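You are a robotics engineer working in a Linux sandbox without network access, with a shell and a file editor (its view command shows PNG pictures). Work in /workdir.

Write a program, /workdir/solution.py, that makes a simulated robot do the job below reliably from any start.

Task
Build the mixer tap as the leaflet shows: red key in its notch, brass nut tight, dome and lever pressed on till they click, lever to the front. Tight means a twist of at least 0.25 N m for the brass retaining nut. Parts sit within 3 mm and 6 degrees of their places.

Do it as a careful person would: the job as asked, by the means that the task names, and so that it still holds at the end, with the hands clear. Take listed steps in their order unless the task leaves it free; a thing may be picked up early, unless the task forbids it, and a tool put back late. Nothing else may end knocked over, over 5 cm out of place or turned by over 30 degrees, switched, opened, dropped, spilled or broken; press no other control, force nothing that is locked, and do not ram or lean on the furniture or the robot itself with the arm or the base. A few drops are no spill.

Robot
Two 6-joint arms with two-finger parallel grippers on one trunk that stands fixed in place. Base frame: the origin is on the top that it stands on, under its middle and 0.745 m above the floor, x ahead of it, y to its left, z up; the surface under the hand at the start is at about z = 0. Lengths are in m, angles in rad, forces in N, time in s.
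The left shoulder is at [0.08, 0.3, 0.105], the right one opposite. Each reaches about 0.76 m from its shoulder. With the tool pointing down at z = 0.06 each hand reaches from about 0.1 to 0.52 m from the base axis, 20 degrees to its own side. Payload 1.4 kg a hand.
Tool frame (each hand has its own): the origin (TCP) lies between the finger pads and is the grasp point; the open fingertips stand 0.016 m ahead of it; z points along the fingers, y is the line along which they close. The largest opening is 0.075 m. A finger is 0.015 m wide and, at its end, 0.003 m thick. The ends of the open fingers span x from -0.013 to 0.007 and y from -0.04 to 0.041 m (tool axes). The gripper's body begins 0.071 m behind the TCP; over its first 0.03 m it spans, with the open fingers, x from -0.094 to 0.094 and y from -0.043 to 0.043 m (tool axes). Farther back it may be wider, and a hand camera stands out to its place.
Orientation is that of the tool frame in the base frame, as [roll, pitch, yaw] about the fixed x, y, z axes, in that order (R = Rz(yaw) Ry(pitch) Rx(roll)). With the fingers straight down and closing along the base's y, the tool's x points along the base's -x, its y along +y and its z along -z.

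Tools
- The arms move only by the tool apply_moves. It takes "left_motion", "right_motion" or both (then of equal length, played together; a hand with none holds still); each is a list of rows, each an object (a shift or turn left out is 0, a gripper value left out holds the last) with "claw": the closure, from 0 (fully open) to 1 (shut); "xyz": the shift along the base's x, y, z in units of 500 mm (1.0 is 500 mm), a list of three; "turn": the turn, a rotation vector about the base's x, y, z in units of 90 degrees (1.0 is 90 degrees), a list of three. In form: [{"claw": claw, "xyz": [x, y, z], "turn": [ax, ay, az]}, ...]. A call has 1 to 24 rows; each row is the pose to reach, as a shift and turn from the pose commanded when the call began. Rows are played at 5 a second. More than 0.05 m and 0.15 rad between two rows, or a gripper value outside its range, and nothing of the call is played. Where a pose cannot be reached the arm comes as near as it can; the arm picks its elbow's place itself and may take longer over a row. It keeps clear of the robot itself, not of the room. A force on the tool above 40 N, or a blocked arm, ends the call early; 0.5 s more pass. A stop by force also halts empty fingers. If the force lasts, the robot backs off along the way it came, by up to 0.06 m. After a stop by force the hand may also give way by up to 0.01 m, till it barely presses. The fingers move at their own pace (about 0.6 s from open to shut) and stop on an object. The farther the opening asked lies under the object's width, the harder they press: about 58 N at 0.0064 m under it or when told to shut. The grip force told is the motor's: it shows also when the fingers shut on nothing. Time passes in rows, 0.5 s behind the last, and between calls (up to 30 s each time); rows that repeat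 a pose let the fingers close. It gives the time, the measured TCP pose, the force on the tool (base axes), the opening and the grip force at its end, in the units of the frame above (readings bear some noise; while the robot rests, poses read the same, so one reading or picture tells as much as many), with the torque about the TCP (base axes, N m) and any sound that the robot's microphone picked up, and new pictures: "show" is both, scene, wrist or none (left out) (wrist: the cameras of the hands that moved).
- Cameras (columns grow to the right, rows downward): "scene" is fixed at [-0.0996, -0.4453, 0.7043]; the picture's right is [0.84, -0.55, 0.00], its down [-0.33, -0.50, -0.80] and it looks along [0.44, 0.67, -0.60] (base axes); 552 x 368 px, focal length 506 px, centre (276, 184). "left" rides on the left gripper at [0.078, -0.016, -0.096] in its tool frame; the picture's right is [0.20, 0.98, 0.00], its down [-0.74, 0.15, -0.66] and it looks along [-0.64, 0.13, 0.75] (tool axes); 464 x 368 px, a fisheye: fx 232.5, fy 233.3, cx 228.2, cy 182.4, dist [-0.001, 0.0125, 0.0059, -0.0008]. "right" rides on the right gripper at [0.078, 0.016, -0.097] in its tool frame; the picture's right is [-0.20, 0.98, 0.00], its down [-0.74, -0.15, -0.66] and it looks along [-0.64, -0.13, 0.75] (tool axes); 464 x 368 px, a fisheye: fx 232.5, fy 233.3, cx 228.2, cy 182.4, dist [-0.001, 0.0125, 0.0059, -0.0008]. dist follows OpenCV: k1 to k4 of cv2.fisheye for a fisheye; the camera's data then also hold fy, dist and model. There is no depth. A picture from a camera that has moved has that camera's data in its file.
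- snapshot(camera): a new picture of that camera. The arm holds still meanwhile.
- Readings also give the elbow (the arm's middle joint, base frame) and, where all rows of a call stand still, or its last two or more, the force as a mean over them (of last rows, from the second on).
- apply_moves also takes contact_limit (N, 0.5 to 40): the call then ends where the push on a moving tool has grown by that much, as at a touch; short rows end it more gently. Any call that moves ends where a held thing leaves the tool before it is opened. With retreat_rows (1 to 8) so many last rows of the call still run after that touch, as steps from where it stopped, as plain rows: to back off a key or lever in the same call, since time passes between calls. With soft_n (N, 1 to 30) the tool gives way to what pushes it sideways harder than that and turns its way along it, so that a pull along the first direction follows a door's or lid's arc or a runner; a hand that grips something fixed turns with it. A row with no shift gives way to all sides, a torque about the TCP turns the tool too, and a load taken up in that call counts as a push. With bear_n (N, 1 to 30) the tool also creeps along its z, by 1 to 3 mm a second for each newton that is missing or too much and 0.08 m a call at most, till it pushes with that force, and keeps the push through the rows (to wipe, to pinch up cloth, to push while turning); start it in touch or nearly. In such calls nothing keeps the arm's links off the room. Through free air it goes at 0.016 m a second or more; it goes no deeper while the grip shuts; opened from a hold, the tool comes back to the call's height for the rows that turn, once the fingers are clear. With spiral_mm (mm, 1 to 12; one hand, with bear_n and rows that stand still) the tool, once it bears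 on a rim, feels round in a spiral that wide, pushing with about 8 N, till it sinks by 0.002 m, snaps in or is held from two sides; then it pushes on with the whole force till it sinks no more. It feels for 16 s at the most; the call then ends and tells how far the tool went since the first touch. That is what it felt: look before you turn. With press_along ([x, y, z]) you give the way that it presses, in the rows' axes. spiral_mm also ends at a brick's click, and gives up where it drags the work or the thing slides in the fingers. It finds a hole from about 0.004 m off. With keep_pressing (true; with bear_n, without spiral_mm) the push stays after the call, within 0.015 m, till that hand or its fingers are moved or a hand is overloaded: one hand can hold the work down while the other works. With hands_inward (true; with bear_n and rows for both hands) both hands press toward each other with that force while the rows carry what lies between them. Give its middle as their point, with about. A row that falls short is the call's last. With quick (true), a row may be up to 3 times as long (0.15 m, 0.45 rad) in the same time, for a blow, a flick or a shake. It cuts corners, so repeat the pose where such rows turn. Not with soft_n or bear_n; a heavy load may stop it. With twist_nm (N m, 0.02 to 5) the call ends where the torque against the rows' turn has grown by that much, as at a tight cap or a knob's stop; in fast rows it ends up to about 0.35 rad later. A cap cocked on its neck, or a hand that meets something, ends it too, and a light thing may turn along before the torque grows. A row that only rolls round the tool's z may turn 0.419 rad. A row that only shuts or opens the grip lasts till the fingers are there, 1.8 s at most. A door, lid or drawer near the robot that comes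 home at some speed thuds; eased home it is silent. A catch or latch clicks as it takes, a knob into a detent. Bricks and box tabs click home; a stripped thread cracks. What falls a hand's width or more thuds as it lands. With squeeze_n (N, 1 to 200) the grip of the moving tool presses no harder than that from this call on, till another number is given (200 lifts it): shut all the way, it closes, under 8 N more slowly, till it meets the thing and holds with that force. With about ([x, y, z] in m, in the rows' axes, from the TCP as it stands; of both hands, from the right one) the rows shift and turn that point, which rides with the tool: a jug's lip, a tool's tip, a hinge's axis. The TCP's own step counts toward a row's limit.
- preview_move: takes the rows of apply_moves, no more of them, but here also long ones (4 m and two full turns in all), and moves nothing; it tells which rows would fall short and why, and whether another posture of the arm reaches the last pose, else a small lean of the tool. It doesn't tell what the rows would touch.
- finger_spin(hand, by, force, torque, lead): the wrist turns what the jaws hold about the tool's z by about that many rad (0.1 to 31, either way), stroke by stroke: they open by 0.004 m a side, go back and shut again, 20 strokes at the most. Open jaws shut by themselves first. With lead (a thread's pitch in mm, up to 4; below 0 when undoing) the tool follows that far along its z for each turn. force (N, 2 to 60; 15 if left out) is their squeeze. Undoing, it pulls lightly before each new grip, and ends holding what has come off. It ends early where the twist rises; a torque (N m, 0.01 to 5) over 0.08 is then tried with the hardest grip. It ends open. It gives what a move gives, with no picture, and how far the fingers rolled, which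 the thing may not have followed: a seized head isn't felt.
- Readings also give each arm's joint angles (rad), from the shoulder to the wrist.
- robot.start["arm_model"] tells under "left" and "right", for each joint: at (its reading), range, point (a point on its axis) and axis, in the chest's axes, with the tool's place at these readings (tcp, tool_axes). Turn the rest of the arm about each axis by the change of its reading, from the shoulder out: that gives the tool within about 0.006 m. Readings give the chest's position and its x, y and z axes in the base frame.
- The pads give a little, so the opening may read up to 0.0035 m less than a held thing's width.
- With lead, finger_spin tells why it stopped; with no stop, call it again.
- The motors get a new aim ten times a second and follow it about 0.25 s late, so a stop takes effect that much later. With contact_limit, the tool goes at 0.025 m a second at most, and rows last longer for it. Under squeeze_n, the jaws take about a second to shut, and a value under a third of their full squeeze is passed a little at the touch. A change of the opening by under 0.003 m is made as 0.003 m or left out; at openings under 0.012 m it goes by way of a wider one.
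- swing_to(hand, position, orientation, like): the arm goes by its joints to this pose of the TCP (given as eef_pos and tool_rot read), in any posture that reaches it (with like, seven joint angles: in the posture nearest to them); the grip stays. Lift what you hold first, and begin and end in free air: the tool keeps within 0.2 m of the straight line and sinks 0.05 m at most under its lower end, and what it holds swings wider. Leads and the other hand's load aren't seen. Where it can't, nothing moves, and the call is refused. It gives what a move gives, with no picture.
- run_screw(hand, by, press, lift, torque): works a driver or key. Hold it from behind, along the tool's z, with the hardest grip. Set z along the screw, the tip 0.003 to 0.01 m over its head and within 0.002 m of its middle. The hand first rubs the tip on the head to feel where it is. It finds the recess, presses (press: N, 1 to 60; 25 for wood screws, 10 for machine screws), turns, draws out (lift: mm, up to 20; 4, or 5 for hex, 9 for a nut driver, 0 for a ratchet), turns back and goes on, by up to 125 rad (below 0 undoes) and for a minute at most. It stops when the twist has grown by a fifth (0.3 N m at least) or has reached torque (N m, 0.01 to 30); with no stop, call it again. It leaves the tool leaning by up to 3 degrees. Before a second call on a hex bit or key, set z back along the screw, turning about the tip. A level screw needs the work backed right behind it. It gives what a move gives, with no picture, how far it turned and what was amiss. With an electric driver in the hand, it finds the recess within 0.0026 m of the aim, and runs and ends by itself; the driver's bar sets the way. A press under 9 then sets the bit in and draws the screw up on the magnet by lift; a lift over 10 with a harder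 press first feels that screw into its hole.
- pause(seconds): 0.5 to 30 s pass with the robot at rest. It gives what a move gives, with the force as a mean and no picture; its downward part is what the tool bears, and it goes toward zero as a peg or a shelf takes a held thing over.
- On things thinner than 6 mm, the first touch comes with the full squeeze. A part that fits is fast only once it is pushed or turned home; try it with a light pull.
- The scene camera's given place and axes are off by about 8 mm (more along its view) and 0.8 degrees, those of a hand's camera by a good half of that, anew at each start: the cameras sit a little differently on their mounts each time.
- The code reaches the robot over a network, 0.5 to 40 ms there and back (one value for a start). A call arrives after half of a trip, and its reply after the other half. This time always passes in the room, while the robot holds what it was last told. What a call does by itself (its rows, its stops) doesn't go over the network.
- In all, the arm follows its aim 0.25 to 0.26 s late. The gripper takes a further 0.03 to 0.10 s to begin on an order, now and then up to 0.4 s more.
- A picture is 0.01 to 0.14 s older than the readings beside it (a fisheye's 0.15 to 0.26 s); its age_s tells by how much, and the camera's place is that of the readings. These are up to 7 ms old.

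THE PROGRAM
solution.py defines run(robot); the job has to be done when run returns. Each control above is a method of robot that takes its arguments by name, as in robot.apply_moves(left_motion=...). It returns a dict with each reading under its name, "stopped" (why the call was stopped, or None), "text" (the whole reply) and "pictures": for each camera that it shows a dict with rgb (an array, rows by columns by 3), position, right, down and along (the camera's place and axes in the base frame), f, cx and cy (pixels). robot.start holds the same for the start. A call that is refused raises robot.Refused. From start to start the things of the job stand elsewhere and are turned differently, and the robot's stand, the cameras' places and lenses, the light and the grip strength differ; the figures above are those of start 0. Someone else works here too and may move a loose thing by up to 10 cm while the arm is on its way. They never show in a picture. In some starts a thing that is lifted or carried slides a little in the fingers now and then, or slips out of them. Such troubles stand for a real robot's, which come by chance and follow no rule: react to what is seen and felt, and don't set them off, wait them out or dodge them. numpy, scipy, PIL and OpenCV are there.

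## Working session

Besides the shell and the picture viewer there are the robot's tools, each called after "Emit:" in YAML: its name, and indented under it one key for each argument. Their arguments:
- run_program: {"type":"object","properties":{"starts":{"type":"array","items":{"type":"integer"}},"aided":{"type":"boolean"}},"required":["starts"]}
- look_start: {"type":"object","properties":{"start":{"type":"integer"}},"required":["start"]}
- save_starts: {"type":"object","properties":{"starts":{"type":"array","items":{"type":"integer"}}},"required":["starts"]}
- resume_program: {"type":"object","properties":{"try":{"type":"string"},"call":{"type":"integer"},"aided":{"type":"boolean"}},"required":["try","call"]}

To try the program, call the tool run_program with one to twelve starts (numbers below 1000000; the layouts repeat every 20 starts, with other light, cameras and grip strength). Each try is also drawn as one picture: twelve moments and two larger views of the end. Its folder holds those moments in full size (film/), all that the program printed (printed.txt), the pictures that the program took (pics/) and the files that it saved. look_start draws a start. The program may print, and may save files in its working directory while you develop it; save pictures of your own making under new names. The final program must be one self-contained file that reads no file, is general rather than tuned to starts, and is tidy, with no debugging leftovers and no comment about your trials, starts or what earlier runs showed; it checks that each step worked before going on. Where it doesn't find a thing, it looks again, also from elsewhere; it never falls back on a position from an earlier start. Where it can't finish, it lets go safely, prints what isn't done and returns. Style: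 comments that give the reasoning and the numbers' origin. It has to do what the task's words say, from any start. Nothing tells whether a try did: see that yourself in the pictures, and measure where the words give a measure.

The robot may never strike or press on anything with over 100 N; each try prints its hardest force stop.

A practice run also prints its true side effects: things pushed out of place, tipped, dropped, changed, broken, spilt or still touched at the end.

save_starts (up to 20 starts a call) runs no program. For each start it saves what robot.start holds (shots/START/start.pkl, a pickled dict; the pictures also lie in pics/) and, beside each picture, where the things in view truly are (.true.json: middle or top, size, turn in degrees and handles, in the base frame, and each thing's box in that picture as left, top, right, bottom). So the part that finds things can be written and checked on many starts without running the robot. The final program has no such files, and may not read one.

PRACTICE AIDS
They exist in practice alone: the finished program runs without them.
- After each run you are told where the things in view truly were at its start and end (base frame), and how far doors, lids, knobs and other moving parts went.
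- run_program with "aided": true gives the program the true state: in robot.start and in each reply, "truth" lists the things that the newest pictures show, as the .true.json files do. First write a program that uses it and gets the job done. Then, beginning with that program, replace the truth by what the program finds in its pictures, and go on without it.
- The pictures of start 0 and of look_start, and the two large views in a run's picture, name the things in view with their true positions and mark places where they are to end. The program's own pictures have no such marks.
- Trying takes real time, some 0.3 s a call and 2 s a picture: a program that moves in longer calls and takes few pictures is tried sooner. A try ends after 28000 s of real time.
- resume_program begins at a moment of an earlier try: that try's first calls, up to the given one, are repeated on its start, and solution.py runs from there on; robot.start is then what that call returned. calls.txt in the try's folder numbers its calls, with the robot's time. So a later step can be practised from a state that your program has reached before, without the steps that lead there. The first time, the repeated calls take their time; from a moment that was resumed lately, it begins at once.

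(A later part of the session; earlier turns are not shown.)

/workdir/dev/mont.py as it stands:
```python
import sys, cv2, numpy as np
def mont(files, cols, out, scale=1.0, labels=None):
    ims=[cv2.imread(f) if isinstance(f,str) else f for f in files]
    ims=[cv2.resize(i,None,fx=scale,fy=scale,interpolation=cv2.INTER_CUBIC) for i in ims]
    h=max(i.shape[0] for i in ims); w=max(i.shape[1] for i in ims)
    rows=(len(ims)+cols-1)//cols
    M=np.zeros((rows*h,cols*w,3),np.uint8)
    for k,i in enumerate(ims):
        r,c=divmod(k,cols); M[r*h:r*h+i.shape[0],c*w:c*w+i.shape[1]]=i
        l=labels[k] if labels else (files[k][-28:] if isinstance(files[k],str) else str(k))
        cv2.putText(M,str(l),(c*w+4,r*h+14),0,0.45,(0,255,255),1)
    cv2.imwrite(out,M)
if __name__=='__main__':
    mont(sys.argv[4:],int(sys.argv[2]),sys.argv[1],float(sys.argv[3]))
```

View /workdir/viz/s0.png

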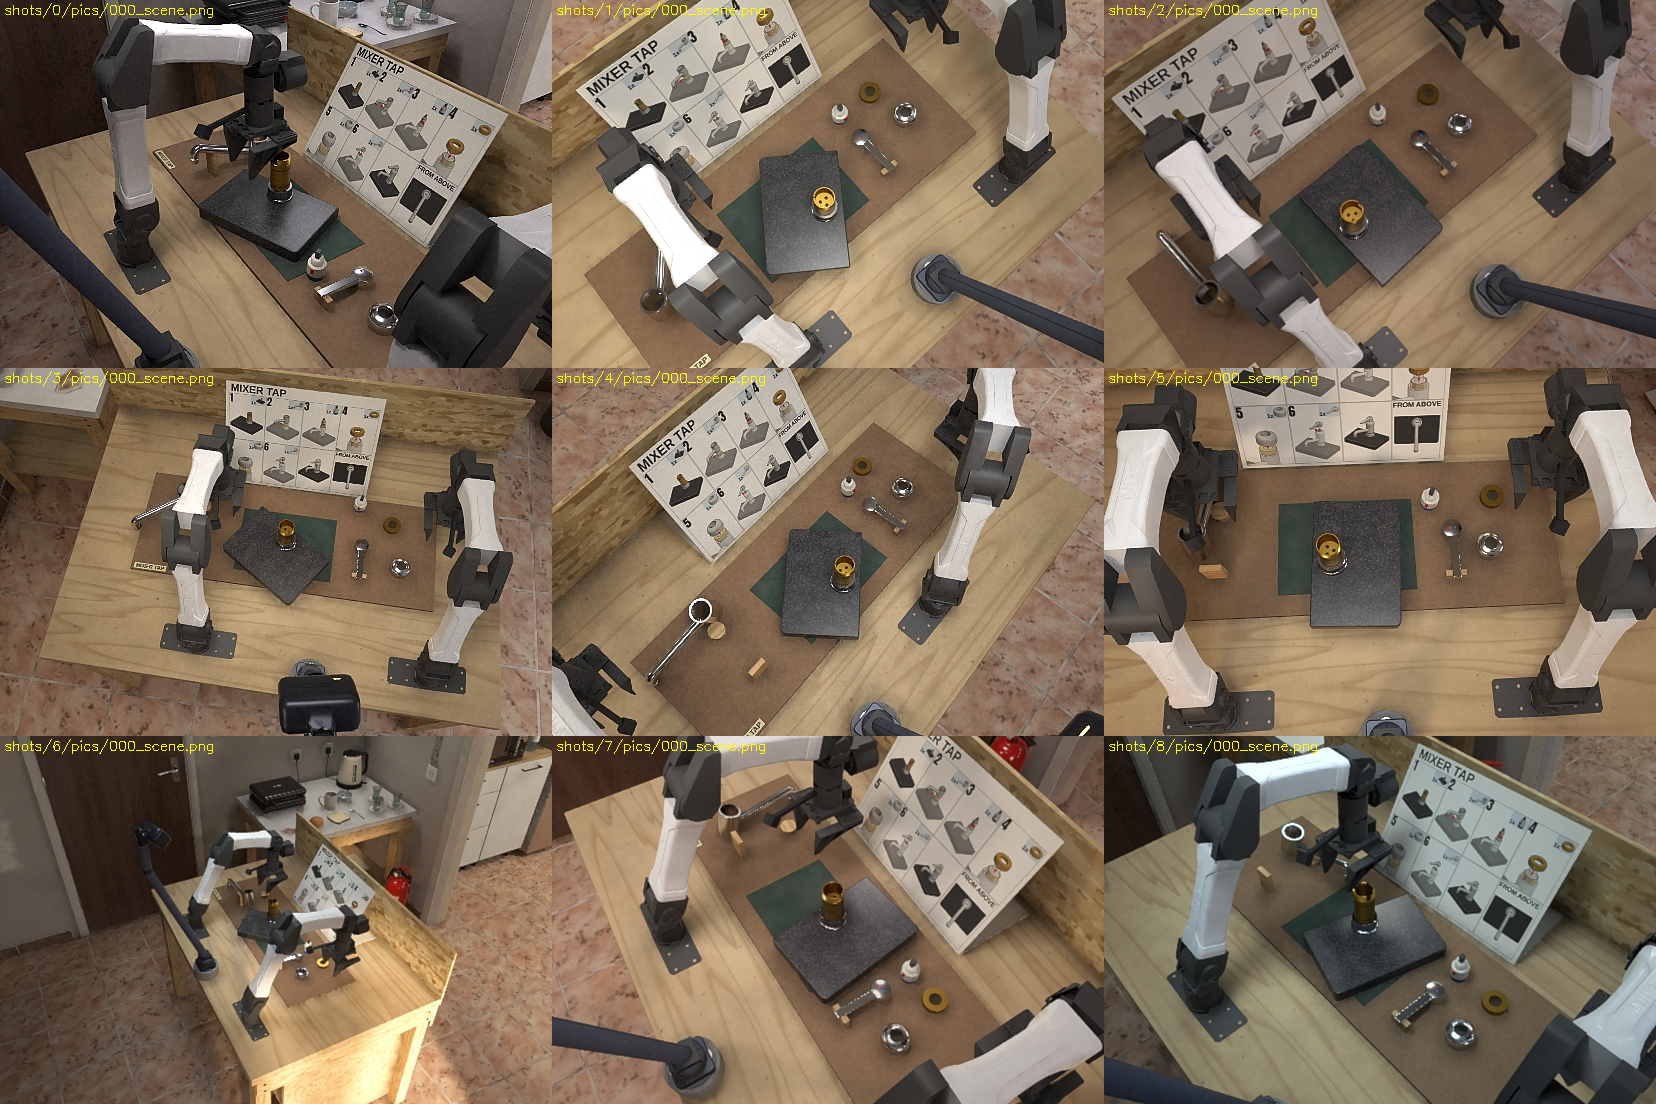

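View /workdir/viz/s1.png

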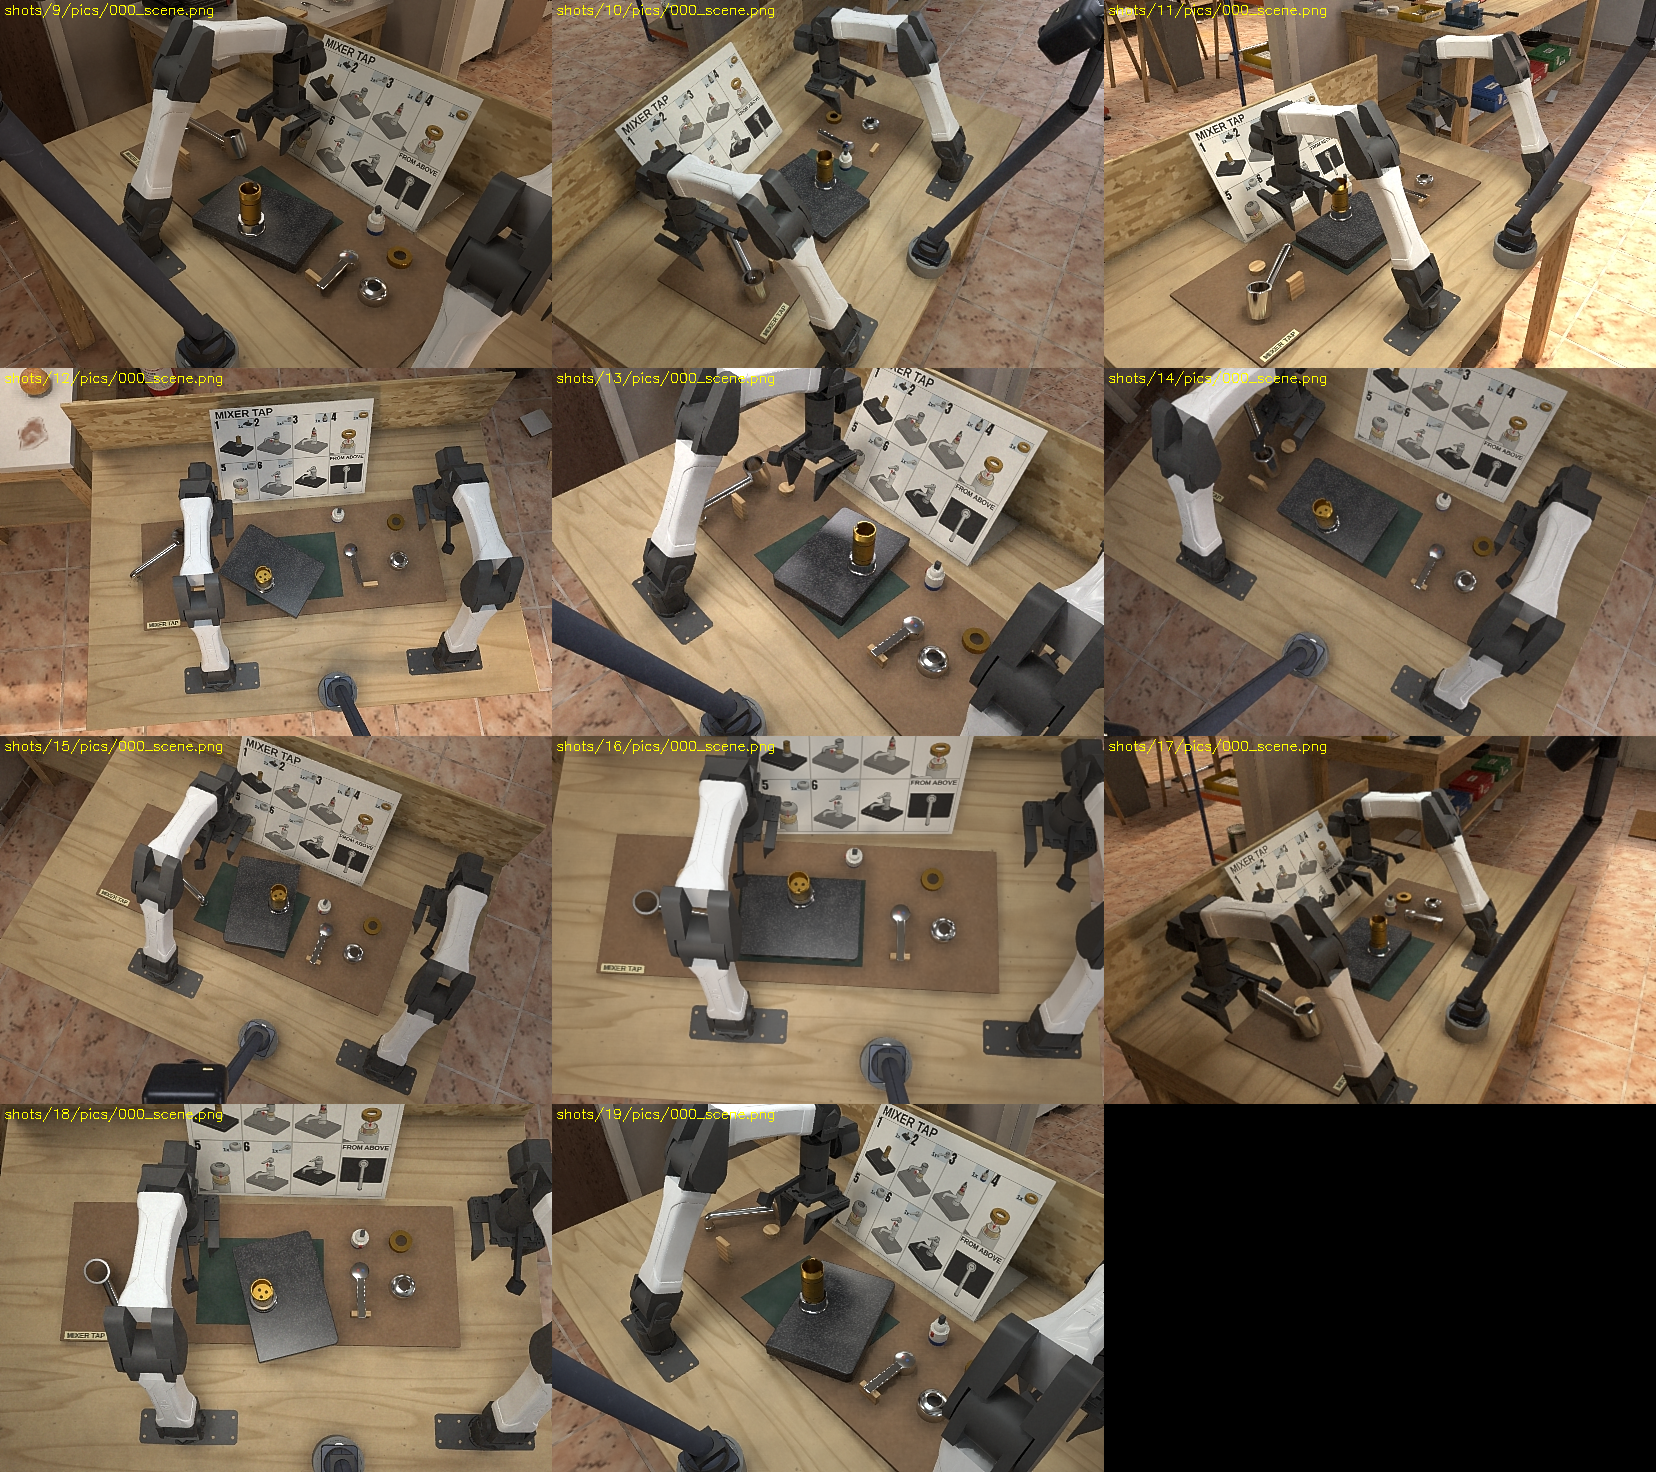

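```bash
cd /workdir; cat > dev/base.py <<'E'
import numpy as np, pickle, cv2
from scipy.spatial.transform import Rotation as Ro
np.set_printoptions(precision=4,suppress=True,linewidth=160)
DOWN=np.diag([-1.,1,-1])
def Rz(a): return Ro.from_rotvec([0,0,a]).as_matrix()
def Ry(a): return Ro.from_rotvec([0,a,0]).as_matrix()
def Rx(a): return Ro.from_rotvec([a,0,0]).as_matrix()
def rv(R): return Ro.from_matrix(R).as_rotvec()
def ex(v): return Ro.from_rotvec(v).as_matrix()
class Bot:
    def __init__(s,robot):
        s.r=robot; s.last=robot.start; s.log=[('start',{},robot.start)]
        s.cmd={h:s.pose(h) for h in('left','right')}
    def pose(s,h,r=None):
        r=r or s.last
        return np.array(r[h+'_eef_pos']),Ro.from_euler('xyz',r[h+'_tool_rot']).as_matrix()
    def call(s,name,**k):
        r=getattr(s.r,name)(**k); s.log.append((name,k,r))
        if 'left_eef_pos' in r: s.last=r
        return r
    def move(s,h,p,R=None,claw=None,step=0.04,ang=0.14,hold=0,**k):
        p=np.array(p,float)
        while True:
            p0,R0=s.cmd[h]
            if R is None: R=R0
            w=rv(R@R0.T); d=p-p0
            n=max(1,int(np.ceil(max(np.linalg.norm(d)/step,np.linalg.norm(w)/ang))))
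            m=min(n,24-hold)
            rows=[{'xyz':list(d*i/n/0.5),'turn':list(w*i/n/(np.pi/2))} for i in range(1,m+1)]
            if m==n: rows+= [dict(rows[-1]) for _ in range(hold)]
            if claw is not None:
                for x in rows: x['claw']=claw
            kk=dict(k)
            if m<n: kk.pop('show',None)
            r=s.call('apply_moves',**{h+'_motion':rows},**kk)
            s.cmd[h]=(p0+d*m/n,ex(w*m/n)@R0)
            if r['stopped']:
                print('STOPPED',r['text']); s.cmd[h]=s.pose(h); return r
            if m==n: return r
    def snap(s,c): return s.call('snapshot',camera=c)
    def save(s): pickle.dump(s.log,open('log.pkl','wb'))
E
cat > dev/e1.py <<'E'
def run(robot):
    import os; print(os.getcwd(), os.listdir('.'))
    b=Bot(robot)
    try:
        print(b.move('left',[0.30,0.30,0.25])['text'])
        for y in (0.37,0.27,0.17,0.07):
          for (x,z) in ((0.53,0.27),(0.48,0.17)):
            R=Ry(-0.35)@DOWN
            b.move('left',[x-0.02,y,z+0.0],R,hold=2)
            r=b.snap('left'); print(b.cmd['left'][0],b.pose('left')[0],rv(b.pose('left')[1]@R.T))
        print(r.keys(),r['text'])
        b.move('left',[0.35,0.3,0.27],DOWN)
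        for p in ([0.375,0.268,0.19],[0.46,0.268,0.22],[0.40,0.268,0.20]):
            b.move('left',p,DOWN,hold=2); b.snap('left')
        for p in ([0.42,0.46,0.2],[0.44,0.46,0.13],[0.36,0.46,0.15]):
            b.move('left',p,DOWN,hold=2); b.snap('left')
        b.move('right',[0.39,-0.3,0.18],DOWN)
        for p in ([0.455,-0.09,0.06],[0.355,-0.09,0.07],[0.385,0.0,0.1],[0.385,0.0,0.07],[0.34,0.0,0.12],[0.322,0.057,0.12],[0.322,0.057,0.10]):
            b.move('right',p,DOWN,hold=2); b.snap('right')
        b.move('right',[0.32,0.0,0.2],DOWN)
        b.snap('scene')
    finally:
        b.save()
E
cat dev/base.py dev/e1.py > solution.py
```

```text
(no output)
```

Emit:
run_program:
  starts: [0]
  aided: true

```text
start 0: the program ran to its end; ended at 37 s after 47 calls; force stops 0; side effects: tap base is still touched; picture: runs/003_start0/film.png
truly, at the start (base frame, m): granite offcut with the tap body middle [0.337, 0.249, 0.078], turned -67.0 degrees; swivel spout middle [0.364, 0.46, 0.055], turned -90.0 degrees; tap cartridge middle [0.322, 0.057, 0.044], turned -64.0 degrees; brass retaining nut middle [0.455, -0.09, 0.016], turned -90.0 degrees; chrome dome middle [0.355, -0.09, 0.023], turned -90.0 degrees; tap lever middle [0.344, 0.0, 0.025], turned -90.0 degrees; tap kit board middle [0.385, 0.21, 0.032], turned -90.0 degrees; mixer tap leaflet middle [0.652, 0.214, 0.133], turned -90.0 degrees
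truly, at the end (base frame, m): granite offcut with the tap body middle [0.371, 0.382, 0.078], turned -37.0 degrees; swivel spout middle [0.362, 0.538, 0.055], turned -88.0 degrees; tap cartridge middle [0.323, 0.132, 0.043], turned -63.0 degrees; brass retaining nut middle [0.459, -0.012, 0.016], turned -89.0 degrees; chrome dome middle [0.361, 0.004, 0.023], turned -83.0 degrees; tap lever middle [0.347, 0.078, 0.025], turned -90.0 degrees; tap kit board middle [0.386, 0.291, 0.032], turned -89.0 degrees; mixer tap leaflet middle [0.652, 0.214, 0.133], turned -90.0 degrees
/workdir/runs/003_start0 ['.link', 'solution.py', 'printed.txt', 'pics']
time_s: 0.9
left_eef_pos: [0.3018, 0.2977, 0.1734]
left_tool_rot: [-3.138, -0.021, -3.14]
left_contact_force: [-1.4, -0.6, -0.7]
left_moment: [0.05, -0.01, 0.0]
left_gripper_width: 0.0751
left_grip_force: 0.2
left_joint angles: [0.005, 0.086, 0.0, 1.546, 1.529, 1.567, 0.007]
left_elbow: [0.103, 0.3001, 0.3679]
left hand out of reach, approached as far as the arm can: row 2 (row 2: joint 4 at its end (1 is at the shoulder); short by 0.037 m and 0.0 rad)
right_eef_pos: [0.3954, -0.2969, 0.1211]
right_tool_rot: [3.138, -0.044, 3.14]
right_contact_force: [-0.6, -0.7, 0.5]
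right_moment: [0.03, 0.01, 0.04]
right_gripper_width: 0.0751
right_grip_force: 0.0
right_joint angles: [0.007, 0.464, 0.0, 1.274, 1.447, 1.567, 0.007]
right_elbow: [0.1981, -0.2989, 0.341]
left joints allow a turn about the tool's z of: [1.92, -1.92]
chest position: [-0.0001, -0.0, 0.1049]
chest axes: [[1.0, 0.0, 0.0], [0.0, 1.0, 0.0], [0.0, 0.0, 1.0]]
[0.51 0.37 0.27] [0.4974 0.3653 0.1958] [0.0034 0.015  0.0028]
[0.46 0.37 0.17] [0.452  0.3678 0.0942] [0.0053 0.011  0.0035]
[0.51 0.27 0.27] [0.4981 0.2658 0.193 ] [-0.0015  0.009  -0.0021]
[0.46 0.27 0.17] [0.4529 0.2654 0.0909] [-0.0034  0.015  -0.0016]
[0.51 0.17 0.27] [0.4959 0.172  0.1864] [-0.0053  0.006  -0.0035]
[0.46 0.17 0.17] [0.4453 0.1718 0.0818] [-0.0034  0.014  -0.0028]
[0.51 0.07 0.27] [0.4819 0.0956 0.1664] [-0.0015  0.015  -0.0021]
[0.46 0.07 0.17] [0.4266 0.0968 0.053 ] [ 0.0082  0.034  -0.0038]
dict_keys(['stopped', 'text', 'taken', 'truth', 'pictures']) taken
```

View /workdir/runs/003_start0/film.png

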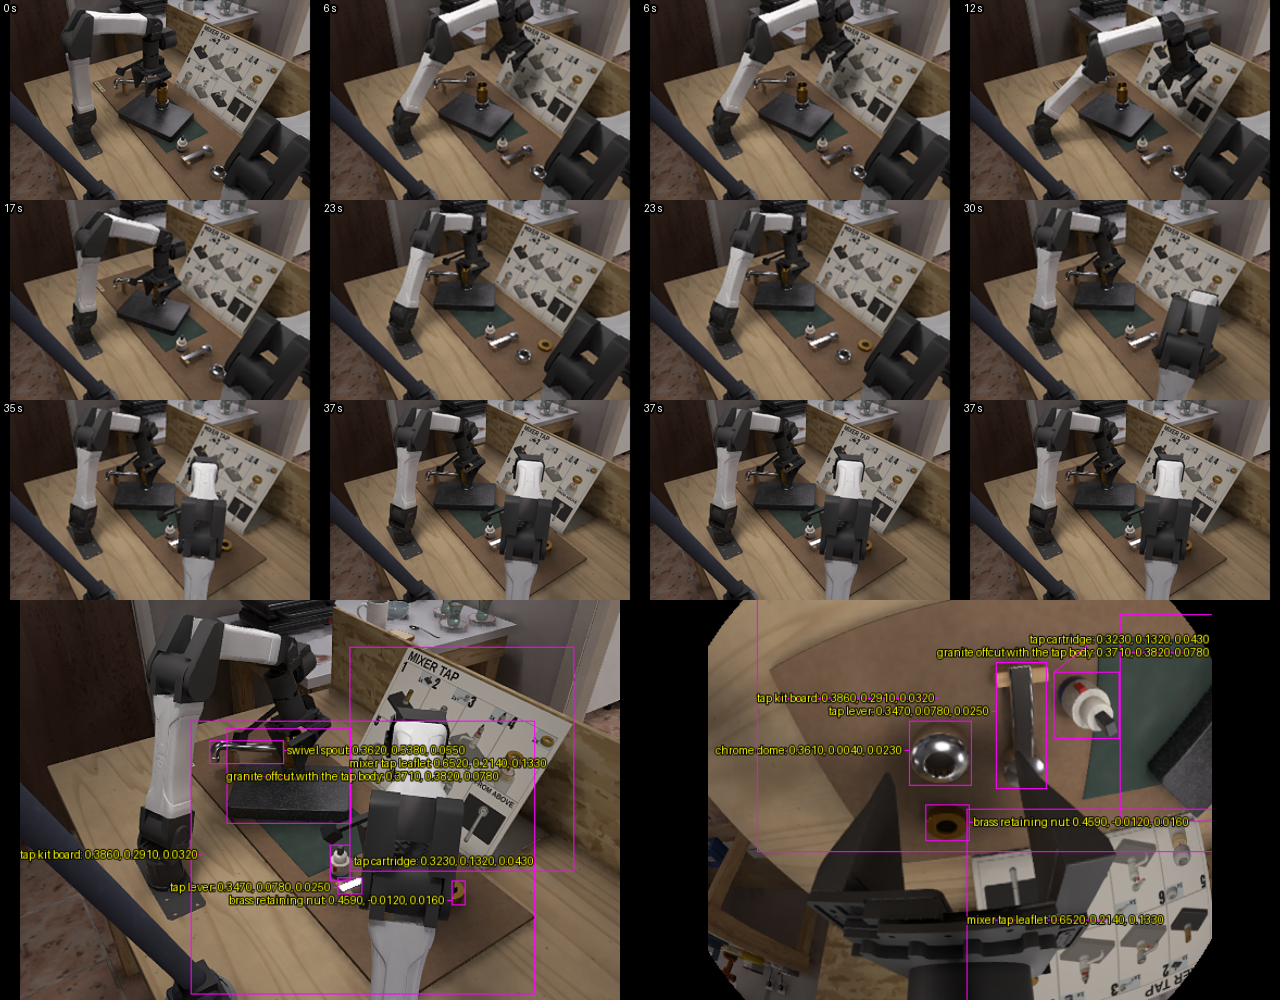

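```bash
cd /workdir; ls runs/003_start0 runs/003_start0/pics runs/003_start0/film; cat runs/003_start0/calls.txt | head -20 | cut -c1-300; cat > dev/kin.py <<'E'
class Kin:
    def __init__(s,model,chest):
        s.idx=[i for i,a in enumerate(model['axis']) if np.linalg.norm(a)>0.5]
        s.at=np.array(model['at'])[s.idx]; s.rng=np.array(model['range'])[s.idx]
        s.pt=np.array(model['point'])[s.idx]+chest
        ax=np.array(model['axis'])[s.idx]; s.ax=ax/np.linalg.norm(ax,axis=1)[:,None]
        s.tcp=np.array(model['tcp'])+chest
        U,_,V=np.linalg.svd(np.array(model['tool_axes']).T); s.R0=U@V
    def fk(s,q,jac=False):
        R=np.eye(3); t=np.zeros(3); A=[];P=[]
        for a,p,d in zip(s.ax,s.pt,q-s.at):
            A.append(R@a);P.append(R@p+t)
            M=ex(a*d); t=t+R@(p-M@p); R=R@M
        p=R@s.tcp+t; R=R@s.R0
        if not jac: return p,R
        A=np.array(A);P=np.array(P)
        return p,R,np.vstack([np.cross(A,p-P).T,A.T])
    def ik(s,p,R,q0=None,lim=True):
        q=(s.at if q0 is None else q0).copy()
        for i in range(60):
            pp,RR,J=s.fk(q,True)
            e=np.r_[p-pp,rv(R@RR.T)]
            if np.abs(e).max()<1e-5: break
            W=np.array([1,1,1,.2,.2,.2]); Jw=J*W[:,None]
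            dq=np.linalg.solve(Jw.T@Jw+1e-5*np.eye(6),Jw.T@(e*W))
            q=q+dq*min(1,0.4/np.abs(dq).max())
            if lim: q=np.clip(q,s.rng[:,0],s.rng[:,1])
        return q,np.linalg.norm(e[:3]),np.linalg.norm(e[3:])
E
cat > /tmp/t.py <<'E'
exec(open('dev/base.py').read()); exec(open('dev/kin.py').read())
d=pickle.load(open('shots/0/start.pkl','rb'))
for h in('left','right'):
    k=Kin(d['arm_model'][h],np.array(d['chest position']))
    print(k.fk(np.array(d[h+'_joint angles'])[k.idx]))
    q=np.array([0,0,np.pi/2,np.pi/2,np.pi/2,0]); print('zero',k.fk(q))
    print(k.fk(q,True)[2])
k=Kin(d['arm_model']['left'],np.array(d['chest position']))
for pitch in (0,0.1,0.2,0.35,0.5,0.8):
  out=[]
  for r in np.arange(0.1,0.72,0.04):
    zs=[]
    for z in np.arange(0.0,0.45,0.005):
        q,e,a=k.ik(np.array([0.06+r,0.3,z]),Ry(-pitch)@DOWN)
        if e<5e-4 and a<2e-3: zs.append(z)
    out.append('%.2f:%.3f'%(r,max(zs) if zs else -1))
  print(pitch,' '.join(out))
log=pickle.load(open('runs/003_start0/log.pkl','rb'))
for n,kk,r in log:
    if 'left_eef_pos' in r:
        p,R=k.fk(np.array(r['left_joint angles'])[k.idx]); print(p-r['left_eef_pos'],rv(R@Ro.from_euler('xyz',r['left_tool_rot']).as_matrix().T), r['left_eef_pos'],r['left_contact_force'])
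E
python3 /tmp/t.py | head -60
```

```text
runs/003_start0:
calls.txt
film
film.png
log.pkl
pics
printed.txt
solution.py

runs/003_start0/film:
00_0s.png
01_6s.png
02_6s.png
03_12s.png
04_17s.png
05_23s.png
06_23s.png
07_30s.png
08_35s.png
09_37s.png
10_37s.png
11_37s.png

runs/003_start0/pics:
000_left.json
000_left.png
000_right.json
000_right.png
000_scene.json
000_scene.png
003_left.json
003_left.png
005_left.json
005_left.png
008_left.json
008_left.png
010_left.json
010_left.png
012_left.json
012_left.png
014_left.json
014_left.png
017_left.json
017_left.png
019_left.json
019_left.png
023_left.json
023_left.png
025_left.json
025_left.png
027_left.json
027_left.png
029_left.json
029_left.png
032_left.json
032_left.png
034_left.json
034_left.png
037_right.json
037_right.png
040_right.json
040_right.png
042_right.json
042_right.png
044_right.json
044_right.png
046_right.json
046_right.png
049_right.json
049_right.png
051_right.json
051_right.png
053_scene.json
053_scene.png
1 0.9 s apply_moves
2 2.7 s apply_moves
3 2.7 s snapshot
4 4.2 s apply_moves
5 4.3 s snapshot
6 6.0 s apply_moves
7 6.0 s snapshot
8 7.6 s apply_moves
9 7.6 s snapshot
10 8.9 s apply_moves
11 9.0 s snapshot
12 10.5 s apply_moves
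13 10.5 s snapshot
14 11.9 s apply_moves
15 11.9 s snapshot
16 13.5 s apply_moves
17 13.5 s snapshot
18 15.4 s apply_moves
19 17.0 s apply_moves
20 17.0 s snapshot
(array([0.3049, 0.2968, 0.1339]), array([[-0.9997,  0.    , -0.0245],
       [ 0.0001,  1.    , -0.0035],
       [ 0.0245, -0.0035, -0.9997]]))
zero (array([0.2809, 0.3   , 0.1887]), array([[-1.    ,  0.0001, -0.0001],
       [ 0.0001,  1.    ,  0.0001],
       [ 0.0001,  0.0001, -1.    ]]))
[[ 0.      0.0838 -0.1803 -0.2403 -0.      0.    ]
 [-0.221   0.     -0.     -0.      0.1663 -0.0439]
 [ 0.     -0.201  -0.201   0.044  -0.     -0.    ]
 [ 0.     -0.0001 -0.0001 -0.0001  1.      0.0001]
 [ 0.      1.      1.      1.      0.     -0.0001]
 [-1.      0.     -0.     -0.     -0.0001  1.    ]]
(array([ 0.3952, -0.2974,  0.1212]), array([[-0.999 ,  0.0021, -0.0436],
       [ 0.0019,  1.    ,  0.0036],
       [ 0.0436,  0.0035, -0.999 ]]))
zero (array([ 0.2808, -0.3   ,  0.1886]), array([[-1.    , -0.0001, -0.0002],
       [-0.0001,  1.    ,  0.    ],
       [ 0.0002,  0.    , -1.    ]]))
[[ 0.      0.0837 -0.1804 -0.2404  0.     -0.0001]
 [ 0.2209  0.     -0.     -0.     -0.1663  0.044 ]
 [-0.     -0.2009 -0.2009  0.044   0.0001  0.    ]
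 [ 0.     -0.     -0.     -0.     -1.     -0.0002]
 [ 0.      1.      1.      1.     -0.      0.    ]
 [ 1.      0.     -0.     -0.      0.0001 -1.    ]]
0 0.10:0.150 0.14:0.165 0.18:0.175 0.22:0.180 0.26:0.175 0.30:0.165 0.34:0.150 0.38:0.125 0.42:0.090 0.46:0.030 0.50:-1.000 0.54:-1.000 0.58:-1.000 0.62:-1.000 0.66:-1.000 0.70:-1.000
0.1 0.10:0.160 0.14:0.180 0.18:0.190 0.22:0.200 0.26:0.200 0.30:0.195 0.34:0.180 0.38:0.160 0.42:0.130 0.46:0.080 0.50:-1.000 0.54:-1.000 0.58:-1.000 0.62:-1.000 0.66:-1.000 0.70:-1.000
0.2 0.10:0.170 0.14:0.195 0.18:0.210 0.22:0.220 0.26:0.220 0.30:0.220 0.34:0.210 0.38:0.190 0.42:0.165 0.46:0.125 0.50:0.060 0.54:-1.000 0.58:-1.000 0.62:-1.000 0.66:-1.000 0.70:-1.000
0.35 0.10:0.195 0.14:0.220 0.18:0.240 0.22:0.255 0.26:0.260 0.30:0.260 0.34:0.250 0.38:0.235 0.42:0.215 0.46:0.185 0.50:0.135 0.54:0.055 0.58:-1.000 0.62:-1.000 0.66:-1.000 0.70:-1.000
0.5 0.10:0.220 0.14:0.255 0.18:0.275 0.22:0.290 0.26:0.295 0.30:0.300 0.34:0.295 0.38:0.280 0.42:0.265 0.46:0.235 0.50:0.195 0.54:0.135 0.58:0.055 0.62:-1.000 0.66:-1.000 0.70:-1.000
0.8 0.10:0.295 0.14:0.330 0.18:0.355 0.22:0.370 0.26:0.380 0.30:0.380 0.34:0.375 0.38:0.365 0.42:0.350 0.46:0.325 0.50:0.295 0.54:0.255 0.58:0.205 0.62:0.145 0.66:0.040 0.70:-1.000
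[ 0.0002 -0.     -0.0004] [ 0.0001  0.0015 -0.0005] [0.3047, 0.2968, 0.1343] [0.7, 0.4, -0.1]
[0.0003 0.0002 0.0001] [-0.     -0.0015  0.0003] [0.3018, 0.2977, 0.1734] [-1.4, -0.6, -0.7]
[-0.0002 -0.0006  0.0002] [-0.0004  0.0005 -0.001 ] [0.4974, 0.3653, 0.1958] [-10.0, -2.1, -7.4]
[ 0.0004  0.0002 -0.    ] [ 0.0006 -0.0001  0.0019] [0.452, 0.3678, 0.0942] [2.9, 0.6, 1.1]
[-0.0002 -0.0001  0.0002] [-0.     -0.0003 -0.0011] [0.4981, 0.2658, 0.193] [-2.9, 1.2, -0.9]
[-0.0004  0.0003 -0.0005] [0.0009 0.0025 0.0005] [0.4529, 0.2654, 0.0909] [2.4, 0.6, 0.7]
[ 0.0002 -0.0001  0.0001] [-0.0004 -0.0013 -0.0012] [0.4959, 0.172, 0.1864] [-10.3, 3.7, -5.8]
[-0.0001  0.0002  0.    ] [ 0.0002 -0.0002 -0.0002] [0.4453, 0.1718, 0.0818] [1.3, -0.6, -0.5]
[ 0.0001 -0.      0.0003] [-0.0012 -0.0014  0.0009] [0.4819, 0.0956, 0.1664] [-1.2, 1.1, 0.3]
[-0.0002  0.0003 -0.0003] [-0.0009  0.0001  0.0011] [0.4266, 0.0968, 0.053] [0.1, 0.7, -2.5]
[-0.     -0.0003 -0.0003] [ 0.0003  0.0012 -0.001 ] [0.363, 0.2488, 0.1662] [1.4, -19.4, -3.4]
[-0.0001  0.     -0.0002] [-0.0001  0.0019 -0.0007] [0.348, 0.2881, 0.0844] [-0.8, -0.3, 0.4]
[-0.0002 -0.0004  0.0002] [-0.0001 -0.0011 -0.0027] [0.4317, 0.2882, 0.1107] [-3.0, 0.1, -1.2]
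[-0.     -0.     -0.0003] [ 0.0001 -0.      0.0003] [0.3746, 0.2873, 0.0897] [1.9, 0.9, 0.6]
[ 0.0002 -0.0001 -0.0001] [-0.0006  0.0007 -0.0005] [0.3947, 0.4317, 0.0891] [-2.4, -15.0, -4.9]
[ 0.0001 -0.0003  0.    ] [-0.0003  0.0003 -0.001 ] [0.3966, 0.4291, 0.073] [1.4, -11.0, 21.3]
[ 0.0003 -0.0003  0.0002] [-0.0004 -0.0015 -0.0019] [0.3951, 0.4326, 0.0725] [13.3, -17.8, 14.5]
[0.0001 0.0003 0.0002] [-0.0008 -0.0006  0.0001] [0.3949, 0.4326, 0.0725] [13.3, -16.4, 15.0]
[0.0002 0.0004 0.0005] [ 0.0012 -0.0019  0.0015] [0.3946, 0.4328, 0.0722] [13.4, -17.0, 14.1]
[0.0002 0.0004 0.0005] [ 0.0012 -0.0019 -0.0005] [0.3946, 0.4328, 0.0722] [12.4, -16.7, 13.7]
[0.0003 0.0003 0.0005] [ 0.0012 -0.0019 -0.0005] [0.3945, 0.4329, 0.0722] [13.6, -17.2, 14.0]
[0.0003 0.0003 0.0005] [ 0.0012 -0.0019 -0.0005] [0.3945, 0.4329, 0.0722] [13.2, -17.9, 13.7]
[-0.0001  0.0001 -0.    ] [ 0.0014 -0.0001 -0.0003] [0.3944, 0.4329, 0.0722] [14.2, -17.1, 14.4]
[-0.0004 -0.0002 -0.    ] [ 0.0005  0.0018 -0.0003] [0.3943, 0.433, 0.0722] [14.4, -18.3, 13.7]
[-0.0003 -0.0002 -0.    ] [ 0.0005  0.0018 -0.0003] [0.3942, 0.433, 0.0722] [13.2, -17.0, 14.0]
[-0.0006  0.0004 -0.    ] [0.0005 0.0008 0.0017] [0.3942, 0.433, 0.0722] [12.2, -16.4, 14.5]
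```

```bash
cd /workdir; cat > dev/cam.py <<'E'
def project(c,P):
    d=np.asarray(P,float)-c['position']
    x,y,z=d@c['right'],d@c['down'],d@c['along']
    if c.get('model')!='fisheye':
        return np.stack([c['cx']+c['f']*x/z,c['cy']+c['f']*y/z],-1)
    r=np.hypot(x,y)+1e-12; t=np.arctan2(r,z); k=c['dist']; t2=t*t
    td=t*(1+t2*(k[0]+t2*(k[1]+t2*(k[2]+t2*k[3]))))
    return np.stack([c['cx']+c['f']*td*x/r,c['cy']+c['fy']*td*y/r],-1)
def rays(c,uv):
    uv=np.asarray(uv,float)
    x=(uv[...,0]-c['cx'])/c['f']; y=(uv[...,1]-c['cy'])/c.get('fy',c['f'])
    if c.get('model')=='fisheye':
        td=np.hypot(x,y)+1e-12; t=td.copy(); k=c['dist']
        for i in range(6):
            t2=t*t; t=td/(1+t2*(k[0]+t2*(k[1]+t2*(k[2]+t2*k[3]))))
        s=np.sin(t)/td; x,y,z=x*s,y*s,np.cos(t)
    else: z=np.ones_like(x)
    d=x[...,None]*c['right']+y[...,None]*c['down']+z[...,None]*c['along']
    return d/np.linalg.norm(d,axis=-1,keepdims=True)
def plane_view(c,o,u,v,w,h,res):
    a,b=np.meshgrid((np.arange(w)-w/2+.5)*res,(np.arange(h)-h/2+.5)*res)
    uv=project(c,np.asarray(o)+a[...,None]*np.asarray(u)+b[...,None]*np.asarray(v)).astype(np.float32)
    return cv2.remap(c['rgb'],uv[...,0],uv[...,1],cv2.INTER_CUBIC)
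def pics(log): return [(i,n,p) for i,(_,_,r) in enumerate(log) for n,p in (r.get('pictures') or {}).items()]
E
cat > dev/all.py <<'E'
for _f in ('base','kin','cam'): exec(open('/workdir/dev/%s.py'%_f).read())
import sys; sys.path.insert(0,'/workdir/dev')
from mont import mont
E
cat > /tmp/t.py <<'E'
exec(open('dev/all.py').read())
log=pickle.load(open('runs/003_start0/log.pkl','rb'))
ims=[]
for i,n,p in pics(log):
    if n=='left' and 0<i<18:
        ims.append(cv2.rotate(p['rgb'][...,::-1],cv2.ROTATE_180))
mont(ims,4,'viz/a.png',1)
E
python3 /tmp/t.py
```

```text
(no output)
```

View /workdir/viz/a.png

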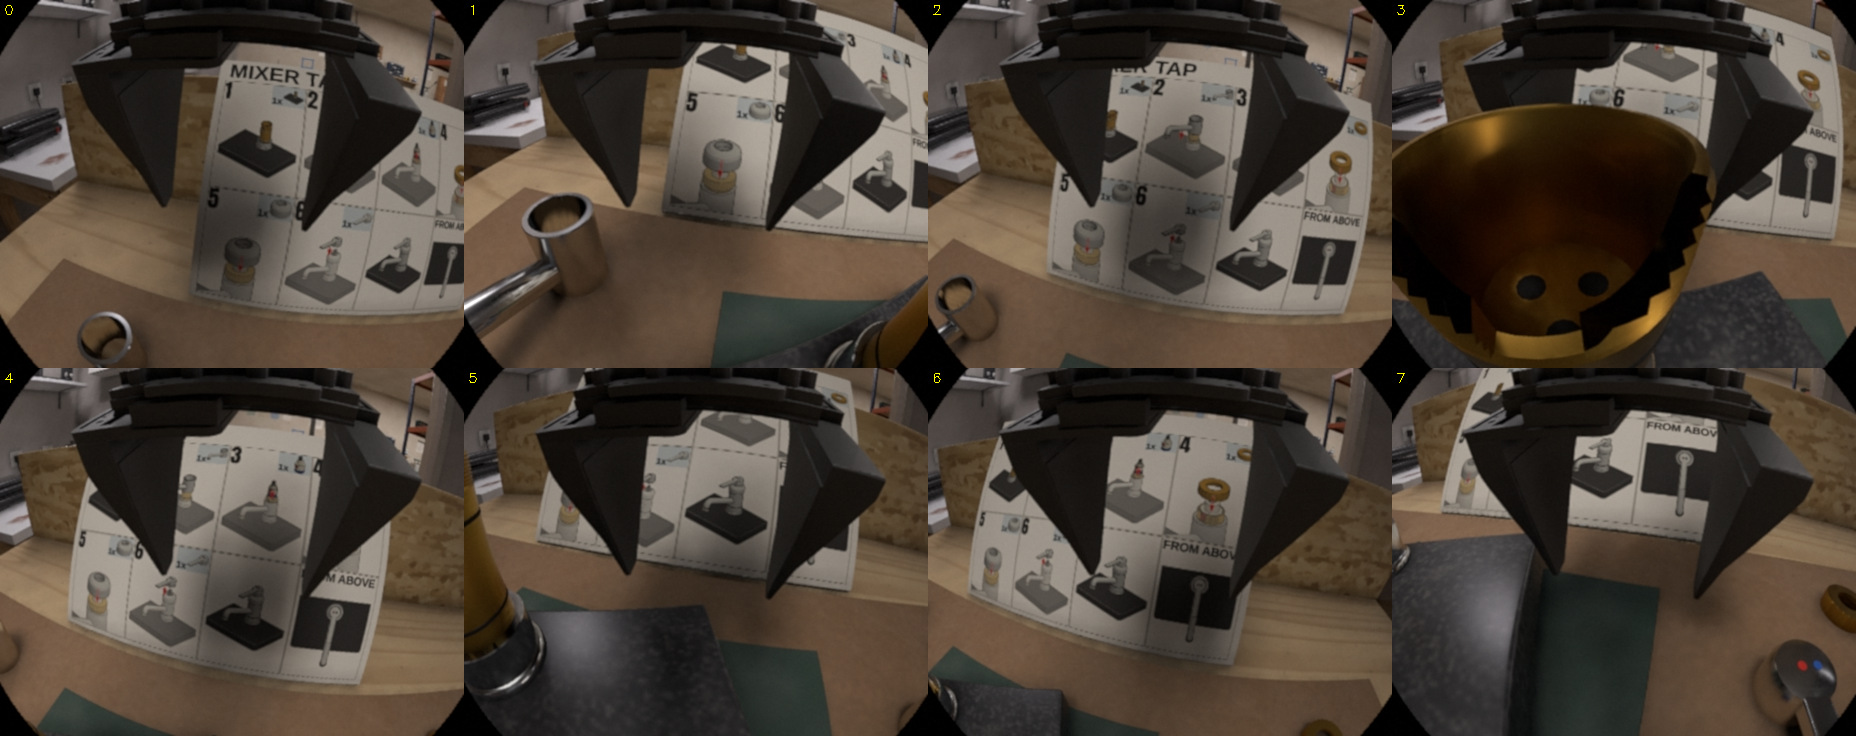

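```bash
cd /workdir; cat > dev/bot.py <<'E'
def tool_R(az,tilt,flip=False):
    """fingers lean by tilt toward azimuth az; camera on the near (under) side; negative tilt = camera on top"""
    return Rz(az)@Ry(-tilt)@DOWN
class Bot:
    def __init__(s,robot):
        s.r=robot; s.last=robot.start; s.log=[('start',{},robot.start)]
        am=robot.start.get('arm_model') or pickle.load(open('/workdir/shots/0/start.pkl','rb'))['arm_model']
        s.k={h:Kin(am[h],np.array([0,0,0.105])) for h in('left','right')}
    def pose(s,h,r=None):
        r=r or s.last
        return np.array(r[h+'_eef_pos']),Ro.from_euler('xyz',r[h+'_tool_rot']).as_matrix()
    def q(s,h): return np.array(s.last[h+'_joint angles'])[s.k[h].idx]
    def call(s,name,**k):
        r=getattr(s.r,name)(**k); s.log.append((name,k,dict(r,state=s.last if 'left_eef_pos' not in r else None)))
        if 'left_eef_pos' in r: s.last=r
        t=r['text']
        if 'out of reach' in t or r['stopped']: print(len(s.log)-1,'!!',r['stopped'],[l for l in t.split('\n') if not l.startswith(('left_','right_','chest','time'))])
        return r
    def play(s,h,poses,claw=None,**k):
        p0,R0=s.pose(h)
        for i in range(0,len(poses),24):
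            part=poses[i:i+24]
            rows=[{'xyz':list((p-p0)/0.5),'turn':list(rv(R@R0.T)/(np.pi/2))} for p,R in part]
            if claw is not None:
                for x in rows: x['claw']=claw
            r=s.call('apply_moves',**{h+'_motion':rows},**k)
            if r['stopped']: return r
            p0,R0=part[-1]
        return r
    def jmove(s,h,q1,step=0.035,ang=0.13,**kw):
        k=s.k[h]; q0=s.q(h); n=1
        while True:
            P=[k.fk(q0+(q1-q0)*i/n) for i in range(n+1)]
            m=max(max(np.linalg.norm(a[0]-b[0])/step,np.linalg.norm(rv(a[1]@b[1].T))/ang) for a,b in zip(P,P[1:]))
            if m<=1: break
            n=max(n+1,int(n*m))
        return s.play(h,P[1:],**kw)
    def line(s,h,p,R=None,step=0.035,ang=0.13,hold=0,**kw):
        p0,R0=s.pose(h); R=R0 if R is None else R; p=np.array(p,float)
        w=rv(R@R0.T); d=p-p0
        n=max(1,int(np.ceil(max(np.linalg.norm(d)/step,np.linalg.norm(w)/ang))))
        return s.play(h,[(p0+d*min(i,n)/n,ex(w*min(i,n)/n)@R0) for i in range(1,n+1+hold)],**kw)
    def solve(s,h,p,R):
        k=s.k[h]; best=None
        for q0 in (s.q(h),k.at,np.array([0,.5,1.4,.8,1.57,1.5]),np.array([0,.5,1.4,.8,1.57,-1.5])):
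            q,e,a=k.ik(np.array(p,float),R,q0)
            if e<1e-3 and a<5e-3 and (q>k.rng[:,0]+.04).all() and (q<k.rng[:,1]-.04).all(): return q
    def go(s,h,p,R,fix=1,**kw):
        q=s.solve(h,p,R)
        if q is None: print('no ik',h,p); return None
        r=s.jmove(h,q,**kw)
        for i in range(fix): r=s.line(h,p,R,hold=1)
        return r
    def grip(s,h,claw,**kw):
        return s.call('apply_moves',**{h+'_motion':[{'claw':claw}]*2},**kw)
    def snap(s,c): return s.call('snapshot',camera=c)
    def save(s): pickle.dump(s.log,open('log.pkl','wb'))
E
sed -i "s/('base','kin','cam')/('base','kin','cam','bot')/" dev/all.py
cat > /tmp/t.py <<'E'
exec(open('dev/all.py').read())
import json
d=pickle.load(open('shots/0/start.pkl','rb'))
K={h:Kin(d['arm_model'][h],np.array([0,0,.105])) for h in('left','right')}
def ok(k,p,R):
    for q0 in (k.at,np.array([0,.5,1.4,.8,1.57,1.5]),np.array([0,.5,1.4,.8,1.57,-1.5])):
        q,e,a=k.ik(np.array(p,float),R,q0)
        if e<1e-3 and a<5e-3 and (q>k.rng[:,0]+.05).all() and (q<k.rng[:,1]-.05).all(): return True
    return False
k=K['left']
for z in (0.16,0.20):
 for r in (0.25,0.35,0.45,0.55):
  print('z',z,'r',r)
  for tilt in (-60,-45,-30,-15,0,15,25,35,45,60):
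    print('%4d'%tilt,''.join('#' if ok(k,[0.06+r,0.3,z],tool_R(np.radians(a),np.radians(tilt))) else '.' for a in range(-180,181,15)))
E
time python3 /tmp/t.py > /tmp/o.txt; pr -4 -t -w 140 -l 22 /tmp/o.txt
```

```text
z 0.16 r 0.25			   z 0.16 r 0.45		      z 0.2 r 0.25			 z 0.2 r 0.45
 -60 ...##...............##...	    -60 ....##.............##....      -60 ...##...............##...	  -60 ....#...............#....
 -45 ...###.............###...	    -45 ....##.............##....      -45 ...##...............##...	  -45 ....#...............#....
 -30 ...###.............###...	    -30 ....#...............#....      -30 ...##...............##...	  -30 ....#...............#....
 -15 ....###...........###....	    -15 ....#...............#....      -15 .........................	  -15 .........................
   0 ....#################....	      0 .........................     	 0 .........................	    0 .........................
  15 ......#############......	     15 .........................     	15 .........#######.........	   15 .........................
  25 .......###########.......	     25 .........#######.........     	25 ........#########........	   25 ..........#####..........
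  35 .......###########.......	     35 ........#########........     	35 ........#########........	   35 .........#######.........
  45 .......###########.......	     45 ........#########........     	45 ........#########........	   45 ........#########........
  60 ........#########........	     60 ........#########........     	60 ........#########........	   60 ........#########........
z 0.16 r 0.35			   z 0.16 r 0.55		      z 0.2 r 0.35			 z 0.2 r 0.55
 -60 ....##.............##....	    -60 ....#...............#....      -60 ....#...............#....	  -60 ....#...............#....
 -45 ....##.............##....	    -45 ....#...............#....      -45 ....#...............#....	  -45 .........................
 -30 ....##.............##....	    -30 .........................      -30 ....#...............#....	  -30 .........................
 -15 ....##.............##....	    -15 .........................      -15 .........................	  -15 .........................
   0 ....#...............#....	      0 .........................     	 0 .........................	    0 .........................
  15 .......###########.......	     15 .........................     	15 ..........#####..........	   15 .........................
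  25 .......###########.......	     25 .........................     	25 ........#########........	   25 .........................
  35 .......###########.......	     35 ...........###...........     	35 ........#########........	   35 .........................
  45 .......###########.......	     45 .........#######.........     	45 ........#########........	   45 ..........#####..........
  60 .......###########.......	     60 ........#########........     	60 ........#########........	   60 .........#######.........
real	0m47.849s
user	0m47.225s
sys	0m0.090s
```

```bash
cd /workdir; cat > dev/e2.py <<'E'
def run(robot):
    b=Bot(robot); D=np.radians
    def look(h,T,az,tilt,rel):
        R=tool_R(D(az),D(tilt)); p=np.array(T)-R@np.array(rel)
        if b.go(h,p,R) is not None:
            b.snap(h); print(len(b.log)-1,h,T,az,tilt,'err',b.pose(h)[0]-p,rv(b.pose(h)[1]@R.T))
    try:
        b.go('left',[0.28,0.33,0.17],tool_R(0,D(10)))
        b.go('left',[0.33,0.33,0.23],tool_R(0,D(30)))
        body=[0.378,0.267,0.144]
        for az,t,rel in ((0,30,(0.07,0,0.04)),(0,30,(0.1,0,0.0)),(-50,30,(0.07,0,0.04)),(40,30,(0.07,0,0.04)),(40,25,(0.03,0,0.03)),(0,25,(0.03,0,0.03)),(-50,25,(0.03,0,0.03))):
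            look('left',body,az,t,rel)
        b.go('left',[0.33,0.33,0.23],tool_R(0,D(30)))
        for T,az,t,rel in (([0.44,0.46,0.07],22,25,(0.07,0,0.07)),([0.44,0.46,0.07],-30,20,(0.05,0,0.06)),([0.44,0.46,0.07],80,20,(0.05,0,0.06)),([0.36,0.46,0.07],100,10,(0.05,0,0.08)),([0.36,0.46,0.07],-60,10,(0.05,0,0.08)),([0.30,0.46,0.07],-60,0,(0.03,0,0.06))):
            look('left',T,az,t,rel)
        b.go('left',[0.33,0.38,0.23],tool_R(0,D(30)))
        b.go('right',[0.36,-0.25,0.16],tool_R(0,D(15)))
        for T in ([0.455,-0.09,0.02],[0.355,-0.09,0.03],[0.385,0.0,0.03]):
            for az,t in ((35,15),(-20,15),(90,15)):
                look('right',T,az,t,(0.03,0,0.045))
        b.go('right',[0.36,-0.1,0.16],tool_R(D(35),D(25)))
        for az,t in ((50,20),(10,25),(90,25)):
            look('right',[0.322,0.057,0.06],az,t,(0.03,0,0.045))
        b.go('right',[0.36,-0.1,0.16],tool_R(D(35),D(25)))
        b.go('right',[0.36,-0.1,0.2],tool_R(D(0),D(25)))
        b.go('left',[0.33,0.2,0.25],tool_R(D(-80),D(50))); b.snap('left')
        b.go('right',[0.36,-0.1,0.2],tool_R(D(70),D(25))); b.snap('left')
        b.snap('scene')
    finally:
        b.save()
E
cat > dev/mk.sh <<'E'
#!/bin/bash
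cd /workdir; cat dev/base.py dev/kin.py dev/cam.py dev/bot.py dev/$1.py > solution.py
E
chmod +x dev/mk.sh; dev/mk.sh e2
```

```text
(no output)
```

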